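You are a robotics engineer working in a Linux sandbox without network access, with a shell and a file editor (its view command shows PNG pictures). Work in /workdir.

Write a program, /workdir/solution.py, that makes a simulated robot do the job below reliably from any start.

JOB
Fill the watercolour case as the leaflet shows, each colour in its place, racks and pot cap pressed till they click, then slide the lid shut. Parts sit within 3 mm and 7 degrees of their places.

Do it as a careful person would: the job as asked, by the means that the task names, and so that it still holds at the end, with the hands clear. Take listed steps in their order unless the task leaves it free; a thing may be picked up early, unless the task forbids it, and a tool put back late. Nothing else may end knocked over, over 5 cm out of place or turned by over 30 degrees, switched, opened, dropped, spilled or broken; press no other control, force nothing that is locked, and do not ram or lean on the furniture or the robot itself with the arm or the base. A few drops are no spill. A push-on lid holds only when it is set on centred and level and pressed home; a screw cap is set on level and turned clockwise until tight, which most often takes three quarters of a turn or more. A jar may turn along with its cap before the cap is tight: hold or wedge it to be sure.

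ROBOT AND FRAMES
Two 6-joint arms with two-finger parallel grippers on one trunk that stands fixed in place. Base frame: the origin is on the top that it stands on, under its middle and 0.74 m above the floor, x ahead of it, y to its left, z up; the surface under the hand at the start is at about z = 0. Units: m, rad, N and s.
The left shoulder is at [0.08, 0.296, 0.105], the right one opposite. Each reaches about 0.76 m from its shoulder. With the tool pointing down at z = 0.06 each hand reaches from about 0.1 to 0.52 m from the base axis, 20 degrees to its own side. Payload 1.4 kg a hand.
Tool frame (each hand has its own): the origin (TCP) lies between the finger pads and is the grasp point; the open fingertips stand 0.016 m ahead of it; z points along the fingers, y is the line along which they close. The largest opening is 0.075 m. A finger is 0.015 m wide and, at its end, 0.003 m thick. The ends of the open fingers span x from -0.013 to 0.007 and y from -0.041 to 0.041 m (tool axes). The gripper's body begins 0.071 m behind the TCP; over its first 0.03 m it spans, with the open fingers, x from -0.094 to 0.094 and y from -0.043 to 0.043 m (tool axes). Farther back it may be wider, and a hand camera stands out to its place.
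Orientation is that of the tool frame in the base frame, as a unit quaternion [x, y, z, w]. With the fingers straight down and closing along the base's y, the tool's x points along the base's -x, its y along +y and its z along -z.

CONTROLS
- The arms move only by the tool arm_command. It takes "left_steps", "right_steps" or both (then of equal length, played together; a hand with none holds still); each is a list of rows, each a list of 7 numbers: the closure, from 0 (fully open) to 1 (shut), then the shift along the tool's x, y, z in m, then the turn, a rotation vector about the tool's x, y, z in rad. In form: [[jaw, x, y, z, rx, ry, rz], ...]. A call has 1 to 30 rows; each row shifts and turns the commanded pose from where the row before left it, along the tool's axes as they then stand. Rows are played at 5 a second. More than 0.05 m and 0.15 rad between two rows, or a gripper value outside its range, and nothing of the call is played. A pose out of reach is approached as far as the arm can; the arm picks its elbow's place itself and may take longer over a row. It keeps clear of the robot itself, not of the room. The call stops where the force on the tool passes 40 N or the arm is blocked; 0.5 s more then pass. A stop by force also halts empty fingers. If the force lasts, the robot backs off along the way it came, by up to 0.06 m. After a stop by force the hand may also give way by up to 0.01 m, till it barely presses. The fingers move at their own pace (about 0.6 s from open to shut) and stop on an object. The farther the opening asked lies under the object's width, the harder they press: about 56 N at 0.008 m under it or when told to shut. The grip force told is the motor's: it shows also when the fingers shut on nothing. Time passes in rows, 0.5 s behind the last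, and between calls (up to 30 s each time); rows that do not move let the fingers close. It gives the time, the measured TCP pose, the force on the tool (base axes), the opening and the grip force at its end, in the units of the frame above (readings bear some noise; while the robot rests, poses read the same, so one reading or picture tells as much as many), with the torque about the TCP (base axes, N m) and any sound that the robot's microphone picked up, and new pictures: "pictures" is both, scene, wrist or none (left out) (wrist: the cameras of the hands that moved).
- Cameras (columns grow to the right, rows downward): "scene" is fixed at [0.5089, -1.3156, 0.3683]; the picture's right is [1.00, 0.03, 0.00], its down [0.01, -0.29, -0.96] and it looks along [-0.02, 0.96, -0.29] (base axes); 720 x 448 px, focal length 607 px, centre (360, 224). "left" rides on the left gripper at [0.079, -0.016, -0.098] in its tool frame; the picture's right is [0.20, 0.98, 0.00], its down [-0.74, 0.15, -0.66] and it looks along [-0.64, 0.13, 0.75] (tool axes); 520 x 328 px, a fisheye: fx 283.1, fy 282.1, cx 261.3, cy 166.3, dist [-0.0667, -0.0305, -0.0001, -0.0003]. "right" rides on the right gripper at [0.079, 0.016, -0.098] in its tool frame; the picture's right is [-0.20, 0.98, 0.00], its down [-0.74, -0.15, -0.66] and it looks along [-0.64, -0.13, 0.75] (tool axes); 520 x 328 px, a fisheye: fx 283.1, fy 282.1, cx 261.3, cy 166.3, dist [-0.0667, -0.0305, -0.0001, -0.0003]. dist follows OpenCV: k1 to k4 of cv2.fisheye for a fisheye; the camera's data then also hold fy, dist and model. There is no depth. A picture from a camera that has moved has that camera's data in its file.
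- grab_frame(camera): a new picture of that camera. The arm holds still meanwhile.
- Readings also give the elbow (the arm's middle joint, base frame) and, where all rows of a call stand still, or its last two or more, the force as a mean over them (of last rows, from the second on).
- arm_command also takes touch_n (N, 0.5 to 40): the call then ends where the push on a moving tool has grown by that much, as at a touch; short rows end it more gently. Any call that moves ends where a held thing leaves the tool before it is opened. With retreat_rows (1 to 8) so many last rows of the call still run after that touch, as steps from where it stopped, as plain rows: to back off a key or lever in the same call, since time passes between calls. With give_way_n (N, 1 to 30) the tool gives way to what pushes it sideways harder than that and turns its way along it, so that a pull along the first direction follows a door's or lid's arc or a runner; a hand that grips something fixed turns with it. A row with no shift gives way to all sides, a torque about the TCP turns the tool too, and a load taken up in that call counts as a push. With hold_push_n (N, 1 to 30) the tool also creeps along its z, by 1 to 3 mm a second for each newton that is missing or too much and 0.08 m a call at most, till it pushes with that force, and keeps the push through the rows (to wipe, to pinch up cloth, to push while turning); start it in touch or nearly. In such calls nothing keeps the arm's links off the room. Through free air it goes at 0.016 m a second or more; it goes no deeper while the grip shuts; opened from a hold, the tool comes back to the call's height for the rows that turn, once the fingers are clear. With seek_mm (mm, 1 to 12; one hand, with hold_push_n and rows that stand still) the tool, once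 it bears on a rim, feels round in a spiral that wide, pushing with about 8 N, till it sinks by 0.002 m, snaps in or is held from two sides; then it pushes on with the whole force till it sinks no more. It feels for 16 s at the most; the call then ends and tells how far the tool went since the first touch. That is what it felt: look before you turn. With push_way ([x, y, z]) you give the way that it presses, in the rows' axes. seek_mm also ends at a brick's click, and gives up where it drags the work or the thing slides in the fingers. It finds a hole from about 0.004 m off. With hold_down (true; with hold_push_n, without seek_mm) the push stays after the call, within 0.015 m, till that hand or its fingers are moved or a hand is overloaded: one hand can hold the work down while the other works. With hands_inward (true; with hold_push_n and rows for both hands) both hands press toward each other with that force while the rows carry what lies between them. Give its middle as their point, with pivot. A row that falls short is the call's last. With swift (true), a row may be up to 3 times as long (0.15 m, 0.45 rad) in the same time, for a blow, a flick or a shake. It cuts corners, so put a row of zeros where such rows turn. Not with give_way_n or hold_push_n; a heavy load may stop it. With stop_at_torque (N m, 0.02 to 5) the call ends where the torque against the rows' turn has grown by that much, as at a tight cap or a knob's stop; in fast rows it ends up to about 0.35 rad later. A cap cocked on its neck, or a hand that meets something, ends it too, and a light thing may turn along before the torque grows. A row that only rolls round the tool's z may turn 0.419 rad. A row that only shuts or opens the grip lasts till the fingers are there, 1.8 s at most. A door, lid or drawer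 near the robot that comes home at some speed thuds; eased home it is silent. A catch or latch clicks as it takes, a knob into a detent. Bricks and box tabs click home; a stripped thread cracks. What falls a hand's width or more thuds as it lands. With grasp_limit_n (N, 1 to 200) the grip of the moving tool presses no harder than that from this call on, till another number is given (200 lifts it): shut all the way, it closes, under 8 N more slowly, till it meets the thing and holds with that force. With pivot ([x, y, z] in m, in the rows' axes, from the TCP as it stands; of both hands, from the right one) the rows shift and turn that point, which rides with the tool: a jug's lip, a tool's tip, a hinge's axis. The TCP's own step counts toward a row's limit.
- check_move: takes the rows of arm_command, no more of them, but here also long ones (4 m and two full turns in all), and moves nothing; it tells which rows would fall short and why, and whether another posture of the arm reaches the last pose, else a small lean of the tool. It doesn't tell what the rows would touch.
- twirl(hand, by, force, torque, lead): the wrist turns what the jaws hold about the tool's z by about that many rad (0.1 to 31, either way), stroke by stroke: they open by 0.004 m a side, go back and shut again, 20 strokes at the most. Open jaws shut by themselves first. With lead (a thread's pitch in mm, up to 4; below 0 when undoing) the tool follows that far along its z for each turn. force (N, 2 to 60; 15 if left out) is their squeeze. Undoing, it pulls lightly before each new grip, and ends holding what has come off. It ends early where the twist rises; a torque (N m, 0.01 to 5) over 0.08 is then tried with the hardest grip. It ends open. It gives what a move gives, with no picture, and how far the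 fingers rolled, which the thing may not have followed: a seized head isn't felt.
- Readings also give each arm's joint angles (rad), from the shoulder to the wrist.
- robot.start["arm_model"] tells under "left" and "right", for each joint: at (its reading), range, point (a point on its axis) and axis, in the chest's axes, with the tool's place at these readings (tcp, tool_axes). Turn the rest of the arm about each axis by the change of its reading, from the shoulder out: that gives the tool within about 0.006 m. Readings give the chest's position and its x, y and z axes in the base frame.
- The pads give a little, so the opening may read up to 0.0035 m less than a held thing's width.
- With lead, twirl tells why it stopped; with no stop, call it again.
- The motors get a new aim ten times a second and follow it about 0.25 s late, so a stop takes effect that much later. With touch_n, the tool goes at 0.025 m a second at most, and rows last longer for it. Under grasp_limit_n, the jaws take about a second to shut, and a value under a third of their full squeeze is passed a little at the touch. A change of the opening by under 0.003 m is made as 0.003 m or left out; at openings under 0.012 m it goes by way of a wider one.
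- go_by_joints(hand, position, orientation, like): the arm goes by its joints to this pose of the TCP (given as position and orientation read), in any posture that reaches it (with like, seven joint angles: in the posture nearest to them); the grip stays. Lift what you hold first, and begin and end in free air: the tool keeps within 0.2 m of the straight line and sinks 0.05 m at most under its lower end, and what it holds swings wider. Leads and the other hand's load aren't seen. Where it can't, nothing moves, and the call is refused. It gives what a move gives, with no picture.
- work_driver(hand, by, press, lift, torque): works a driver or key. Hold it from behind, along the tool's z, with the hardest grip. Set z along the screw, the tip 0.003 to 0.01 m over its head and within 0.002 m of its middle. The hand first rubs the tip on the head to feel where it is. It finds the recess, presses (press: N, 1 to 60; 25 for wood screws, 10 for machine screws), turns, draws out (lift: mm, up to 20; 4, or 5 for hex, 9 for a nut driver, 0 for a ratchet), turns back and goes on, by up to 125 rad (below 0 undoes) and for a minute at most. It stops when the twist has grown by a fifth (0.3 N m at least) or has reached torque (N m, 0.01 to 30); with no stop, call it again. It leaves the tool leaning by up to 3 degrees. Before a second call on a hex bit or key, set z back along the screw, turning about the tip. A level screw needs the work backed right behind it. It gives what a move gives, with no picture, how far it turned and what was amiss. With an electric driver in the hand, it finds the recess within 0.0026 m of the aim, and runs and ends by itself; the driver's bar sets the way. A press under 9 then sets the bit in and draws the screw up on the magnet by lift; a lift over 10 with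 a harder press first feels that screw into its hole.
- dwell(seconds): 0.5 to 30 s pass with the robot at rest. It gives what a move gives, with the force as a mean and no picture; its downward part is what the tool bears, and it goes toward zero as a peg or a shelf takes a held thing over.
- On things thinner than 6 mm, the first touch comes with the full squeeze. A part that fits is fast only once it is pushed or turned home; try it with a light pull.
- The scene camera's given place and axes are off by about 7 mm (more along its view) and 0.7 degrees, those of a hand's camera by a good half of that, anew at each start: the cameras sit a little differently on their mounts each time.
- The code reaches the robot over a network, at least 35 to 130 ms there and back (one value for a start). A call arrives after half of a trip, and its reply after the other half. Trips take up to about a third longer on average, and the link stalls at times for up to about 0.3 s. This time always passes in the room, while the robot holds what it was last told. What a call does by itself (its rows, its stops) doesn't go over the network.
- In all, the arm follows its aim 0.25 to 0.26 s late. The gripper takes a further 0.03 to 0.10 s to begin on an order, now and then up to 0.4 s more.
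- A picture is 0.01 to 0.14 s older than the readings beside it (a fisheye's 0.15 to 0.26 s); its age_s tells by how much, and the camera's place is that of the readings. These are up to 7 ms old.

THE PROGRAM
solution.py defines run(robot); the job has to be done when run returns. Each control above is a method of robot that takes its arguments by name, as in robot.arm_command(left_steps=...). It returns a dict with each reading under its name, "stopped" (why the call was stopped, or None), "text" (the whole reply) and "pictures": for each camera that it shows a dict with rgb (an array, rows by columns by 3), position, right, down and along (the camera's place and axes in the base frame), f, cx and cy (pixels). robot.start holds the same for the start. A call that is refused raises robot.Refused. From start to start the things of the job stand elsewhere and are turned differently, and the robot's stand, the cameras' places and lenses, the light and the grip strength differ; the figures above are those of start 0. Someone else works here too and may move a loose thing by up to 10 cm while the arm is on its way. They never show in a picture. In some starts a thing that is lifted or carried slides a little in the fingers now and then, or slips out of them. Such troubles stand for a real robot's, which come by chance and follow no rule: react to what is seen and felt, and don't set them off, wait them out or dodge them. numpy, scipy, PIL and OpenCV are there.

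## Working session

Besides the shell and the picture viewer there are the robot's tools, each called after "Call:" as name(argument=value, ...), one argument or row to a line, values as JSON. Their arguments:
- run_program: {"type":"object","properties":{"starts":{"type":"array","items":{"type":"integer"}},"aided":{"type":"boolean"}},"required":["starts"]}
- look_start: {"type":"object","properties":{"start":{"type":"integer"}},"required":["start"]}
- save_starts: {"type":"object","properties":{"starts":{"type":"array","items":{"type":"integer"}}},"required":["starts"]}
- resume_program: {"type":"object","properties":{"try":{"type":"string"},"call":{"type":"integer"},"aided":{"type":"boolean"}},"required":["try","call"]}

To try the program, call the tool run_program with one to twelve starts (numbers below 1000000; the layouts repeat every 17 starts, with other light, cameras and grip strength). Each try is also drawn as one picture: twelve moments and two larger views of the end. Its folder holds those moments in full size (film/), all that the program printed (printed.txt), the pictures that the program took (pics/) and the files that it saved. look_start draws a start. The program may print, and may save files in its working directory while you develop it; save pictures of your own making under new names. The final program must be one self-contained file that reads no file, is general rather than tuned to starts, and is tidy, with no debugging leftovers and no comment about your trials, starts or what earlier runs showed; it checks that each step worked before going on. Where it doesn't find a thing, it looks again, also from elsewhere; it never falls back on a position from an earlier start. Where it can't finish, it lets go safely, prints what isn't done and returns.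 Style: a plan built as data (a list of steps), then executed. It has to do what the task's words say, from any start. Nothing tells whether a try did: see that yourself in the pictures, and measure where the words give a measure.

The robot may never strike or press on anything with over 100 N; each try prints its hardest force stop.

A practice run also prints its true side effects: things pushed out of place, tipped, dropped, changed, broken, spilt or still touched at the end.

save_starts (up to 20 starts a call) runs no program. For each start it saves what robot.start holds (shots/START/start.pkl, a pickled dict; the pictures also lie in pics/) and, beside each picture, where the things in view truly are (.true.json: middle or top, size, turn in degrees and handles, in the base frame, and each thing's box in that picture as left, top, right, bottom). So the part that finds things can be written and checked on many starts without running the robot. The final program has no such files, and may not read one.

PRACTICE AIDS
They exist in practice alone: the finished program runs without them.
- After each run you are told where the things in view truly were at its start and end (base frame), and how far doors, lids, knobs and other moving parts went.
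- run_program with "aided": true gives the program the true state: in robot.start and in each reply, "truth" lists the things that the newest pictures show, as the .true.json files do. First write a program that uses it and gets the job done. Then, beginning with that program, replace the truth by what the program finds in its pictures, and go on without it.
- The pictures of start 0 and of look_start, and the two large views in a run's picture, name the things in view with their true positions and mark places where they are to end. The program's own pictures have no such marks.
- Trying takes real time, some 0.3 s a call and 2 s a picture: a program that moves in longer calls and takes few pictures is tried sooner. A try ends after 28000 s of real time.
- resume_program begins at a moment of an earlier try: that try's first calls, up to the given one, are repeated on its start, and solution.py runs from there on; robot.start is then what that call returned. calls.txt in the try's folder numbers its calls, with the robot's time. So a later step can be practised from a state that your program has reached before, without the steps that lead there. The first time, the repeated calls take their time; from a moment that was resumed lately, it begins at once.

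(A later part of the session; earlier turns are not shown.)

```bash
cd /workdir && cat src/l_worker.py
```

```text
# ---------------------------------------------------------------- the steps of the job

NUDGE_HEIGHT = 0.030
# For a part in its seat: the least share of its edges that show, and how far beside and over the seat it may seem, in mm.
SEATED = {"pan": (0.4, 2, 3.2), "rack": (0.65, 1.5, 2.5), "well": (0.75, 1.6, 2.5), "pot": (0.5, 1.6, 2.5),
          "cap": (0.4, 2.2, 4), "brush": (0.3, 5, 8)}


@dataclass
class Step:
    name: str
    action: object          # the Worker's method that does the step
    kind: Kind = None
    way: object = None      # the Worker's method that leads the part in
    seat: tuple = None      # in the case, in mm
    rim: float = 0.0        # how far over the seat the edge lies that the part has to pass, in mm
    colour: str = None

    @property
    def T(self):
        return pose(MM * np.array(self.seat))


def entries(step):
    """The ways to lead a pan into its seat with one corner first, each as poses in the case, and their worth.

    The tilted part comes down beside its place till it touches, sweeps level till its low corner
    meets the seat's corner, and sinks. The last pose is the one that the corner then has.
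    """
    half, dip = step.kind.half, min(step.rim + 0.3, 3.8)
    ways, worths = [], []
    for x, y, offset in zip(*combinations((1, -1), (1, -1), (-7.5, -5, -2.5))):
        corner, side = half * (x, y, 0), unit(np.array([x, y, 0]))
        drop = 0.54 * MM * dip * np.cross(UP, corner / half ** 2)
        stations = ((offset, 22, 1), (offset, 4, 1), (offset, -dip - 2, 1), (2, -dip - 2, 1), (7, -dip - 3.5, 1),
                    (5.5, -dip - 5.5, 1), (1, -dip - 5, 0), (0, -dip, 1))
        ways.append([step.T @ pose(corner + MM * (a * side + (step.rim + z) * UP)) @ rot(lean * drop) @ pose(-corner)
                     for a, z, lean in stations])
        worths.append(-0.0008 * offset)
    return np.array(ways), np.array(worths)


class Worker(Handler):
    def __init__(self, robot):
        super().__init__(robot)
        self.done = {}      # by the name of each step that is done, the part that it seated
        self.due = 0        # how many clicks should have been heard
        self.pops = 0       # how many parts that were heard to pop out have been seen to
        self.misfits = []   # the steps whose part seemed to sit well and yet didn't click

    @property
    def clicks(self):
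        return sum(arm.clicks - arm.pops for arm in self.arms)

    def look_over(self, step):
        self.survey()

    def part_for(self, step):
        """The loose part that a step needs; a pan whose paint doesn't show will do till that is seen."""
        room = self.room
        for last_look in (False, True):
            parts = [part for part in room.parts if part.kind is step.kind and part.seat is None and part.colour in (step.colour, None)]
            if parts:
                return min(parts, key=lambda part: norm(part.middle - room.case.middle) if part.colour == step.colour else 2 - part.score)
            if last_look:
                raise Trouble(f"the {step.name} was not found")
            self.search()

    def install(self, step):
        """Bring a part to its seat, by way of drags and regrasps where needed."""
        room = self.room
        self.press_home()
        for _ in range(12):
            part, seat, fitters = self.part_for(step), None, self.hands
            if part.colour == step.colour:
                if part.kind is LID_KIND:
                    fitters = self.make_room(room.boards[1].drags > 0 or remoteness(room, self.hands, LID_KIND, part.T) > AWKWARD)
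                    if not fitters:
                        raise Trouble("there is no room for the lid")
                elif step.name not in self.misfits and (seat := self.seat_under(part, step)) is not None:
                    return self.fix(part, seat)
                seat = room.case.T @ step.T
            move = first_move(room, self.hands, part, seat, fitters)
            if (move is None or awkward(room, part, move)) and self.bring_nearer(part):
                continue
            if move is None:
                room.phantoms.append((part.kind, part.middle))
                room.parts.remove(part)
                raise Trouble(f"the {step.name} is out of reach")
            note("==", step.name, move.arm.name, move.last, "cost %.1f r %.2f" % (move.cost, norm(part.middle - move.arm.root * (1, 1, 0))),
                 "tilt %.0f>%.0f" % (tilt_of(move.start @ move.grasp.T @ DOWN) / DEG, tilt_of(move.end @ move.grasp.shut @ DOWN) / DEG),
                 "w %.0f c %.1f" % (move.grasp.width / MM, move.grasp.cost))
            if not self.approach(part, move):
                continue
            self.take(part, move)
            if move.last:
                return self.insert(move.arm, step, inv(seat) @ move.end)
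            if move.grasp.by_rim:
                self.put_away(move.arm)
            else:
                self.put(part, move)
        raise Trouble(f"the {step.name} could not be brought home")

    def seat_under(self, part, step):
        """Of a step's equal seats, the one that a part is seen to sit in already; None if it lies elsewhere."""
        found = inv(self.room.case.T) @ part.T
        seat = min(step.T @ part.kind.symmetry, key=lambda seat: norm(between(seat, found)[3:]))
        off = between(seat, found)
        near = norm(off[:3]) < 0.008 and norm(off[3:]) < 0.5
        return seat if near and self.confirm(self.viewer(part.middle), part, seat, []) else None

    def fix(self, part, seat):
        part.seat = seat
        self.room.put_case(self.room.case.T)
        self.due += part.kind in CLICKING_KINDS
        return part

    def insert(self, arm, step, equal):
        """Lead a held part into its seat, turned by one of its symmetries."""
        room, part = self.room, arm.held
        step.way(self, arm, step, equal, self.go(arm, hover(room.case.T @ step.T @ equal @ inv(arm.hold))))
        views = [self.draw_back(arm)]
        if part.kind is LID_KIND:
            return part
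        if self.confirm(arm, part, step.T @ equal, views):
            return self.fix(part, step.T @ equal)
        room.parts.remove(part)
        raise Trouble(f"the {step.name} is not to be seen in its seat")

    def confirm(self, arm, part, seat, views):
        """Look from more and more sides till a part is seen to sit in a seat, nudging a round one; False if it doesn't sit."""
        least, beside, over = SEATED[part.kind.name]
        for nudges_left in (2, 1, 0):
            for _ in range(4 - len(views)):
                views += filter(None, [self.look_round(arm, part.middle, views)])
                aligned = self.aligned(views)
                score, off = self.seen_off(part.kind, seat, aligned)
                if len(views) > 1 and score > least and norm(off[:2]) < MM * beside and off[2] < MM * over:
                    return not self.wrong_way(part.kind, seat, aligned)
            if not (nudges_left and part.kind.round and score > 0.3 and 0.001 < norm(off[:2]) < 0.009 and self.nudge(arm, part, seat, off)):
                return False
            views = [self.room.look(arm)]

    def wrong_way(self, kind, seat, views):
        """Whether aligned views show the pot in its seat with the closed end up, or the brush reversed or far along its axis."""
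        wanted = self.room.case.T @ seat
        if kind is BRUSH_KIND:
            return not np.array_equal(brush_amiss(views, [self.fit_top(view, kind, wanted).T for view in views]), np.eye(4))
        seen = [openness(view, kind, wanted, self.room.behind_walls) for view in views if kind is POT_KIND]
        note("  open", seen)
        return max([share for share in seen if share is not None], default=1) < 0.33

    def fit_top(self, view, kind, T):
        return fit(view, kind.upper_wire, T, (0.003, 0.003, 0.0002, 0.005, 0.005, 0.03), (10, 7, 4, 3, 2), paint_at(view, kind, T),
                   hidden=self.room.behind_walls)

    def seen_off(self, kind, seat, views):
        """How well aligned views show a part's top about in a seat, and how far off it they show it."""
        wanted = self.room.case.T @ seat
        rows, shifts, scores = [np.diag([0.3, 0.3, 0.1])], [np.zeros(3)], []
        for view in views:
            found = self.fit_top(view, kind, wanted)
            if found.count >= 12:
                ray = apply(wanted, kind.middle + kind.half * UP) - view.eye
                rows.append(found.score * np.c_[np.eye(2), -ray[:2] / ray[2]])
                shifts.append(found.score * (found.T - wanted)[:2, 3])
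                scores.append(found.score)
        off = np.linalg.lstsq(np.vstack(rows), np.concatenate(shifts), rcond=None)[0]
        note("SITS", kind.name, np.round(scores, 2).tolist(), off / MM, truth(kind.name, apply(seat, kind.middle) / MM))
        return np.mean(scores or 0), off

    def nudge(self, arm, part, seat, off):
        """Push a round part that leans out of its seat back in with the shut fingers; False if there is no room for them."""
        room, side, way = self.room, unit(off * (1, 1, 0)), norm(off[:2]) + 0.007
        point = apply(room.case.T, np.r_[seat[:2, 3], NUDGE_HEIGHT]) + (part.kind.half[0] + way) * side
        tools = np.vstack(rot_z(heading(side) + np.pi / 2 + HALF_TURN)[:, None] @ rot_y(FROM_ABOVE * DEG) @ DOWN)
        tools = pose(point) @ tools @ pose(-fingertip(tools))
        costs = tool_costs(room, arm, tools, 0, room.boxes([part]))
        note("== nudge", off / MM, "cost %.1f" % costs.min())
        if not np.isfinite(costs.min()):
            return False
        arm.opening, start = 0, inv(room.case.T) @ tools[costs.argmin()]
        start = self.spot_case(self.go(arm, hover(room.case.T @ start))) @ start
        arm.glide(hover(start, 0.02), start, pace=0.008)
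        arm.glide(pose(-way * side) @ start, pace=0.004)
        note("nudged", between(pose(-way * side) @ start, arm.tool), arm.force)
        arm.glide(start, hover(start), still=2)
        return True

    def seated_off(self, arm, step, equal, case):
        """By a picture, the nudge from a seat to the held part."""
        view = self.room.look(arm)
        self.spot_held(arm, view)
        with suppress(Trouble):
            case = self.spot_case(view, 0.003)
        off = between(np.eye(4), inv(case @ step.T) @ view.tool @ arm.hold @ inv(equal))
        note("OFF", off, arm.force, truth(step.kind.name, np.array(step.seat) + step.kind.middle / MM))
        return off

    def corner_in(self, arm, step, equal, view):
        """Draw a rack's low corner over the floor till it catches in the corner of its shallow recess, and lay the rack flat."""
        y = -np.sign(step.seat[1])
        for attempt, x in enumerate((1, -1) * 3):
            self.spot_held(arm, view)
            case = self.spot_case(view)
            seat, corner = case @ step.T, step.kind.half * (x, y, 0)

            def lead(station, lean, *forces, **options):
                """Bring the corner to a station, in mm toward the recess's corner, with forces that way."""
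                T = pose(corner + MM * np.multiply(station, (x, y, 1))) @ rot(lean * DEG * np.array([-8 * y, 4 * x, 0])) @ pose(-corner)
                arm.glide(seat @ T @ equal @ inv(arm.hold), point=apply(arm.hold @ inv(equal), corner),
                          forces=np.multiply(forces or [NO_FORCE], (x, y, 1)) @ seat[:3, :3].T, **options)

            lead((-5, -7, 24), 1, still=0)
            lead((-5, -7, 6), 1, still=0)
            lead((-5, -7, 0), 1, NO_FORCE, (0, 0, -1), pace=0.003)
            lead((1, -6, 0), 1, (0.85, 0, -1), pace=0.002, still=0)
            lead((1, 1, 0), 1, (0.85, 0.85, -1), pace=0.002)
            lead((0.5, 0.5, 0), 0, (0.25, 0.25, -1.4), pace=0.004, still=2)
            if np.abs(self.seated_off(arm, step, equal, case)[:2]).max() < 0.0013 + 0.0004 * attempt:
                return self.let_go(arm, arm.grasp.width + 0.011)
            view = self.draw_back(arm)
        raise Trouble(f"the {step.name} would not go in")

    def tilt_in(self, arm, step, equal, view):
        """Lead a pan into its cell with one corner first."""
        room, part, tried = self.room, arm.held, np.zeros(12)
        for attempt in range(4):
            self.spot_held(arm, view)
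            case = self.spot_case(view)
            ways, worths = entries(step)
            ways = case @ ways @ equal @ inv(arm.hold)
            load = np.c_[apply(arm.hold, part.kind.rim), np.zeros(len(part.kind.rim))]
            boxes = [box for box in room.boxes([part]) if (box[0][2, 3] + MM * box[2][2]) > MM * (step.seat[2] + step.rim + 1.5)]
            q = inverse(arm.root, ways)
            gaps = [room.clearance(arm, q[:, [0, 1, 2, -1]], arm.gap, None, boxes).min(1) + 0.002,
                    room.low_gap(placed(ways[:, :3], load), boxes).min(1) - 0.0015]
            gaps = np.where(arm.slack(q).min(1) > 0.01, np.min(gaps, 0), -1)
            best = (np.minimum(gaps, 0.004) + 0.1 * gaps + 2 * np.minimum(gaps, 0) - (gaps < -0.002) + worths - 0.0015 * tried).argmax()
            note("ways", best, "%.1f" % (gaps[best] / MM))
            if gaps[best] < -0.002:
                break
            way = ways[best, :-1]
            tried[best - best % 3:][:3] += 1
            arm.glide(*way[:2], still=0)
            arm.glide(way[2], pace=0.006)
            arm.glide(*shift(z=between(way[2], arm.tool)[2] + 0.0003) @ way[3:5], pace=0.005)
            arm.glide(*way[5:], pace=0.008, still=2)
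            off = self.seated_off(arm, step, equal, case)
            if norm(off[:2]) < (0.0035 if off[2] < 0.0025 else 0.002) and off[2] < 0.004 + 0.001 * attempt:
                return self.let_go(arm, arm.grasp.width + 0.011)
            view = self.draw_back(arm)
        raise Trouble(f"the {step.name} would not go in")

    def nudge_in(self, arm, step, equal, view):
        """Set a round part down a little beside its seat, where it tips in, and sweep it home with one finger."""
        room, opening = self.room, arm.grasp.width + 0.008
        self.spot_held(arm, view)
        case = self.spot_case(view)
        tool = case @ step.T @ equal @ arm.grasp.shut
        bottom = tool @ arm.hold
        lowest = np.r_[bottom[:2, 3], apply(bottom, step.kind.rim)[:, 2].min()]
        down = pose(apply(case @ step.T, MM * step.rim * UP) - lowest) @ tool
        level_with = shift(z=apply(case, NUDGE_HEIGHT * UP)[2] - apply(down, TIP)[:, 2].min()) @ down
        aside, past = {WELL_KIND: (0.003, 0.0105), POT_KIND: (0.003, 0.0085), CAP_KIND: (0.0022, 0.0085)}[step.kind]
        sweeps = np.array([[pose(a * sign * tool[:3, 1]) @ T for a, T in ((-aside, down), (-aside, level_with), (past, level_with))]
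                           for sign in (1, -1)])
        boxes = room.boxes([arm.held] + [part for part in room.parts if part.kind is HOLDERS.get(step.kind)])
        gaps = room.clearance(arm, inverse(arm.root, sweeps), opening, None, boxes).min(1)
        note("sweeps", gaps / MM)
        down, start, end = sweeps[gaps.argmax()]
        bias = 0.0018 * unit((down[:3, 3] - arm.root) * (1, 1, 0))     # the hand draws in as it bears down
        arm.glide(*(pose(MM * (z * UP + x * case[:3, 0])) @ down for x, z in ((-4, 32), (-3, 20))), pace=0.008, still=0)
        for attempt in range(4):
            arm.glide(pose(bias + 0.008 * UP) @ down, pose(bias - 0.003 * UP) @ down, pace=0.008, still=2)
            miss = (apply(down, PAD) - apply(arm.tool, PAD)) * (1, 1, 0)
            note("down", between(down, arm.tool), miss / MM)
            if norm(miss) < 0.4 * aside + 0.0003 * (attempt + 1):
                break
            bias += 0.8 * miss
        self.let_go(arm, opening)
        note("open", truth(step.kind.name, np.array(step.seat) + step.kind.middle / MM))
        arm.glide(start, end, shift(z=0.003) @ level_with, pace=0.005)

    def lay_in(self, arm, step, equal, view):
        """Feel for the end wall with the brush's butt, line the brush up in its forks, push it up to that wall and lay it down."""
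        forks = MM * np.array([[-69, 0, 0], [68, 0, 0]])
        self.spot_held(arm, view)
        seat = self.spot_case(view) @ step.T

        def lead(*stations, **options):
            """Lead the brush through stations along and over its seat; gives how far off it then is at the forks, all in mm."""
            arm.glide(*[seat @ shift(MM * x, 0, MM * z) @ equal @ inv(arm.hold) for x, z in stations], **options)
            note("lay", np.array(stations[-1]), (apply(inv(seat) @ arm.tool @ arm.hold @ inv(equal), forks) - forks).ravel(), truth("brush", step.seat), arm.force)
            return (apply(inv(seat) @ arm.tool @ arm.hold @ inv(equal), forks) - forks) / MM

        lead((10, 33), (10, 15), still=2)
        for attempt in range(8):
            with suppress(Trouble):
                seat = self.spot_case(self.room.look(arm)) @ step.T
            wall = lead((2, 13), (-12, 10), pace=0.006, still=2)[0, 0]
            x = min(wall, 0)
            if np.abs(lead((x + 3, 10), (x + 2, 7), (x, 3), pace=0.006, still=2)[:, 1]).max() < 1.5 + 0.2 * attempt:
                if lead((x - 11, 3), (x - 10, 0), pace=0.006, still=2)[0, 0] < min(wall, attempt) + 5:
                    return self.let_go(arm, arm.grasp.width + 0.008)
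                lead((6, 3), pace=0.006)
            arm.glide(shift(z=0.012) @ arm.tool, still=2)
        raise Trouble("the brush would not line up with its forks")

    def press(self, part):
        """Press on a seated part with the shut fingers, harder and harder, till it clicks."""
        room, options, clicks = self.room, [], self.clicks
        point = apply(part.T, MM * np.array([CELL_PITCH / 2 * (part.kind is RACK_KIND), 0, 0]))
        point[2] = room.support(point[None], 0.004)[0]
        for arm in self.hands:
            tools = pose(point) @ rot_z(heading(point - arm.root)) @ SLANTS
            tools = tools @ pose(-fingertip(tools))
            costs = tool_costs(room, arm, shift(z=0.003) @ tools, 0, room.furniture())
            options.append((costs.min() + 0.5 * (arm is not self.busy), arm, inv(room.case.T) @ tools[costs.argmin()]))
        _, arm, touch = min(options, key=lambda option: option[0])
        arm.opening = 0
        touch = self.spot_case(self.go(arm, hover(room.case.T @ touch))) @ touch
        arm.glide(hover(touch, 0.012), shift(z=-0.001) @ touch)
        for force in (6, 12, 17, 22, 28):
            if self.clicks <= clicks:
                arm.push(-force * UP, pace=0.01, still=2)
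                note("press", force, between(touch, arm.tool), arm.force, arm.reply.get("heard"))
        arm.push(NO_FORCE, pace=0.01)
        arm.glide(hover(touch), still=2)
        note("PRESSED", truth(part.kind.name, apply(part.seat, part.kind.middle) / MM))

    def press_home(self):
        """While a click is due, press the last clicking part, or all if one has popped out; False if the click doesn't come."""
        parts = [part for part in self.done.values() if part is not None and part.kind in CLICKING_KINDS]
        pops, self.pops = self.pops, sum(arm.pops for arm in self.arms)
        for part in sorted(parts if self.pops > pops else parts[-1:], key=lambda part: norm(part.middle - self.busy.tool[:3, 3])):
            if self.clicks < self.due:
                self.press(part)
        heard, self.due = self.clicks >= self.due, min(self.clicks, self.due)
        return heard

    def click(self, step):
        """Press the part that was put in last; without a click it has to be put in anew."""
        if not self.press_home():
            name, part = self.done.popitem()
            part.seat = None
            self.misfits.append(name)
            raise Trouble("there was no click")

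    def thread_in(self, arm, step, equal, view):
        """Feel one corner of the lid into its groove, swing the other in after it, and slide the lid half way."""
        room, lid = self.room, arm.held

        def tool_at(*station):
            return case @ lid_at(*station) @ inv(hold)

        def lead(*stations, forces=(NO_FORCE,), **options):
            """Lead the lid through stations with forces in the case's axes; gives where its corner is, as lid_at counts."""
            tools = [tool_at(*station) for station in stations]
            arm.glide(*tools, point=apply(hold, LID_CORNER), forces=forces @ case[:3, :3].T, **options)
            corner = apply(inv(case) @ arm.tool @ hold, LID_CORNER) / MM - GROOVE[0] * UP
            note("lead", np.array(stations[-1][:3]), corner, truth("lid"), arm.force)
            return corner

        for _ in range(6):
            self.spot_held(arm, view)
            case, hold = room.case.T, arm.hold @ inv(equal)
            arm.glide(hover(tool_at(20)), pace=0.025, still=2)
            case = self.spot_case(room.look(arm))
            lead((116, LID[1], 22), pace=0.025, still=0)
            on_walls = lead((116, LID[1], 2, 0, 0, -2), forces=(NO_FORCE, -UP), pace=0.008, still=2)
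            case = case @ shift(z=MM * (on_walls[2] + GROOVE[0] - CASE_HEIGHT))
            lead((116, LID[1], 18), (140, 56, 18, 8, 1))
            beside, bias = np.array([117, 60, 4.5, 8, 0.5]), np.zeros(5)
            for _ in range(4):
                miss = beside[:3] - lead(beside + bias + (4, -6, 6, 0, 0), beside + bias, pace=0.006)
                if np.abs(miss).max() < 1.2:
                    break
                bias[:3] += miss
            lead(bias + (117, 65, 4.5, 8, 0.5), forces=(NO_FORCE, (0, 1.5, 0)), pace=0.003)
            lead(bias + (117, 66, -2, 8, 0.5), forces=((0, 1.5, 0), (0, 1.5, -1.2)), pace=0.001)
            lead(bias + (117, 69, 0, 3, 0.5), forces=((0, 1.5, -1),), pace=0.002)
            before = lead(bias + (114, 69, 0, 0, 0.3), forces=((0, 1, -0.5),), pace=0.001)[0]
            x, y, z = lead(bias + (104, 69, 0, -1, 0.3), forces=((0, 1, -0.5),), pace=0.001)
            if x < np.clip(before - 4.5, 112, 115) and abs(z) < 3:
                stations = [(ahead, y - 1, z + 0.5) for ahead in range(80, -41, -20)]
                able = arm.slack(inverse(arm.root, np.array([hover(tool_at(*station)) for station in stations]))) > 0.03
                x, y, z = lead(*stations[:max(1, np.cumprod(able).sum())], pace=0.01)
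                rise = lead((x, y, z + 8), pace=0.004, still=2)[2] - lead((x, y, z - 2), pace=0.004, still=2)[2]
                note("RISE %.1f" % rise)
                if rise < 5:
                    lid.seat = lid_at(x) @ equal
                    return self.let_go(arm, arm.grasp.opening)
            lead((140, y - 2, z + 1), pace=0.008)
            view = self.draw_back(arm)
        raise Trouble("the lid would not enter its grooves")

    def spot_lid(self, lid):
        """By a picture, the lid's pose in the case, which it may have pushed along."""
        room = self.room
        view = self.look_round(self.busy, lid.middle, []) or room.look(self.busy)

        def filled_case(eye, up):
            return np.vstack([case_wire(eye)] + [part.seated_wire(eye) for part in room.parts if part.kind in (WELL_KIND, CAP_KIND)])

        case, found = (fit(view, wire, sweep(view, wire, T, (0.14, 0.012), 4, 0.1), CASE_DOUBT, (6, 4, 2.5))
                       for T, wire in ((room.case.T, filled_case), (lid.T, lid_wire)))
        seen = inv(case.T) @ found.T
        note("LID", between(LID_SHUT, seen), truth("lid"), "%.2f %.2f" % (case.score, found.score))
        if min(case.score, found.score) < 0.48 or abs(seen[1, 3]) > 0.005 or seen[0, 3] < LID_SHUT[0, 3] - 0.007:
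            raise Trouble("the lid is not to be seen in its grooves")
        lid.seat = shift(seen[0, 3] - LID_SHUT[0, 3]) @ LID_SHUT @ rot_z(np.round(yaw_of(seen) / np.pi) * np.pi)
        room.put_case(case.T)

    def shut(self, step):
        """Slide the lid along its grooves till a picture shows it home."""
        room = self.room
        lid = next(part for part in room.parts if part.kind is LID_KIND)
        for attempt in range(5):
            self.spot_lid(lid)
            short = lid.seat[0, 3] - LID_SHUT[0, 3]
            if short < 0.0005 * attempt:
                return lid
            path = shift(-np.linspace(0, short + 0.008, 3 + int(short / 0.012))) @ lid.seat
            lid.T = self.slide(lid, room.case.T @ path, 1.5)
            self.busy.glide(hover(self.busy.tool, 0.015), hover(self.busy.tool))
        raise Trouble("the lid would not shut")

    def tidy(self, step):
        """Slide the lid's board back to where it stood, if it was drawn up."""
        board = self.room.boards[1]
        while board.drags and np.abs(between(board.T, self.home) / (0.022, 0.022, 1, 1, 1, 0.25)).max() > 1:
            if board.drags > 9:
                raise Trouble("the board could not be put back")
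            self.move_board(board, slide(board.T, self.home))

    def rest(self, step):
        for arm in sorted(self.hands, key=lambda arm: arm is not self.busy):
            self.room.travel(arm, self.room.parked(arm))

    def give_up(self):
        """Put down what is held, if need be on what lies under it, and take the hands away."""
        with suppress(Exception):
            self.recover(everywhere=False)
        for arm in self.hands:
            if arm.held is not None:
                points = apply(arm.tool @ arm.hold, arm.held.kind.rim)
                with suppress(Exception):
                    arm.glide(shift(z=(self.room.support(points, 0) - points[:, 2]).max()) @ arm.tool, still=2)
                with suppress(Exception):
                    self.let_go(arm, arm.grasp.opening)
                    self.draw_back(arm)
        with suppress(Exception):
            self.rest(None)
```

```bash
cd /workdir && cat src/m_plan.py
```

```text
# ---------------------------------------------------------------- the job, in the leaflet's order

PLAN = [
    Step("look over the bench", Worker.look_over),
    Step("warm rack", Worker.install, RACK_KIND, Worker.corner_in, (*RACK_SEATS[0], 11), 2),
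    Step("click the warm rack", Worker.click),
    Step("cool rack", Worker.install, RACK_KIND, Worker.corner_in, (*RACK_SEATS[1], 11), 2),
    Step("click the cool rack", Worker.click),
    *(Step(f"{colour} pan", Worker.install, PAN_KIND, Worker.tilt_in,
           (RACK_SEATS[k // 5][0] + CELL_PITCH * (k % 5 - 2), RACK_SEATS[k // 5][1], 14), 7, colour)
      for k, colour in enumerate(PAINTS)),
    Step("inner well", Worker.install, WELL_KIND, Worker.nudge_in, (*WELL_SEATS[0], 12.4), 6),
    Step("outer well", Worker.install, WELL_KIND, Worker.nudge_in, (*WELL_SEATS[1], 12.4), 6),
    Step("pot", Worker.install, POT_KIND, Worker.nudge_in, (*POT_SEAT, 12.4), 6),
    Step("pot cap", Worker.install, CAP_KIND, Worker.nudge_in, (*POT_SEAT, 30.4), 6),
    Step("click the pot cap", Worker.click),
    Step("brush", Worker.install, BRUSH_KIND, Worker.lay_in, (-41.3, 0, 31), 4),
    Step("lid", Worker.install, LID_KIND, Worker.thread_in, (CASE_LENGTH + LID[0], 0, CASE_HEIGHT)),
    Step("shut the lid", Worker.shut),
    Step("put the board back", Worker.tidy),
    Step("take the hands away", Worker.rest),
]
TRIES = 12


def work(worker):
    """Do the first step that isn't done, over and over, till none is left or one has failed too often."""
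    failures, troubled = Counter(), False
    while (steps := [step for step in PLAN if step.name not in worker.done]) and failures[steps[0].name] < TRIES:
        step = steps[0]
        try:
            if troubled:
                worker.recover(everywhere=failures[step.name] % 3 == 2)
            note("STEP", step.name, None if troubled else checkpoint(worker, "s%d" % PLAN.index(step)))
            worker.done[step.name], troubled = step.action(worker, step), False
        except Exception as trouble:
            note("EXC", "" if isinstance(trouble, Trouble) else traceback.format_exc(limit=-3))
            print(f"{step.name}: {trouble}")
            note("TROUBLE", step.name, trouble, checkpoint(worker, "t%d" % sum(failures.values())))
            failures[step.name] += 1
            troubled = True
    return steps


def run(robot):
    worker = Worker(robot)
    left = work(worker)
    if left:
        worker.give_up()
    print("Not done: " + ", ".join(step.name for step in left) if left else "The case is filled and shut.")
```

```bash
cd /workdir && cat runs/088_start266/printed.txt | tail -40; ls runs/088_start266; ls runs/088_start266/pics | wc -l; wc -l runs/088_start266/calls.txt; head -5 runs/088_start266/calls.txt | cut -c1-300; echo; cat runs/088_start267/printed.txt | tail -40;  ls runs/088_start267/pics | wc -l; wc -l runs/088_start267/calls.txt
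```

```text
orange pan: the orange pan would not go in
red pan: the red pan is not to be seen in its seat
red pan: the red pan would not go in
green pan: the green pan would not go in
brush: the left arm was held up: stopped in row 7 (left hand): the held thing left the tool; the commanded pose is now the measured one
lid: the lid would not enter its grooves
lid: the right arm was held up: stopped in row 13 (right hand): the held thing left the tool; the commanded pose is now the measured one
The case is filled and shut.
calls.txt
film
film.png
pics
printed.txt
solution.py
728
1460 runs/088_start266/calls.txt
1 0.1 s grab_frame
2 0.9 s go_by_joints
3 1.7 s go_by_joints
4 3.0 s go_by_joints
5 6.6 s arm_command

red pan: the pan is not where it was
red pan: the pan is not where it was
red pan: the pan was not gripped
red pan: the red pan is out of reach
red pan: the red pan is out of reach
red pan: the right arm has no free way
red pan: the right arm has no free way
red pan: the right arm has no free way
red pan: the right arm has no free way
red pan: the red pan is out of reach
red pan: the red pan is out of reach
red pan: the right arm has no free way
Not done: red pan, pink pan, purple pan, blue pan, teal pan, green pan, brown pan, black pan, inner well, outer well, pot, pot cap, click the pot cap, brush, lid, shut the lid, put the board back, take the hands away
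738
1215 runs/088_start267/calls.txt
```

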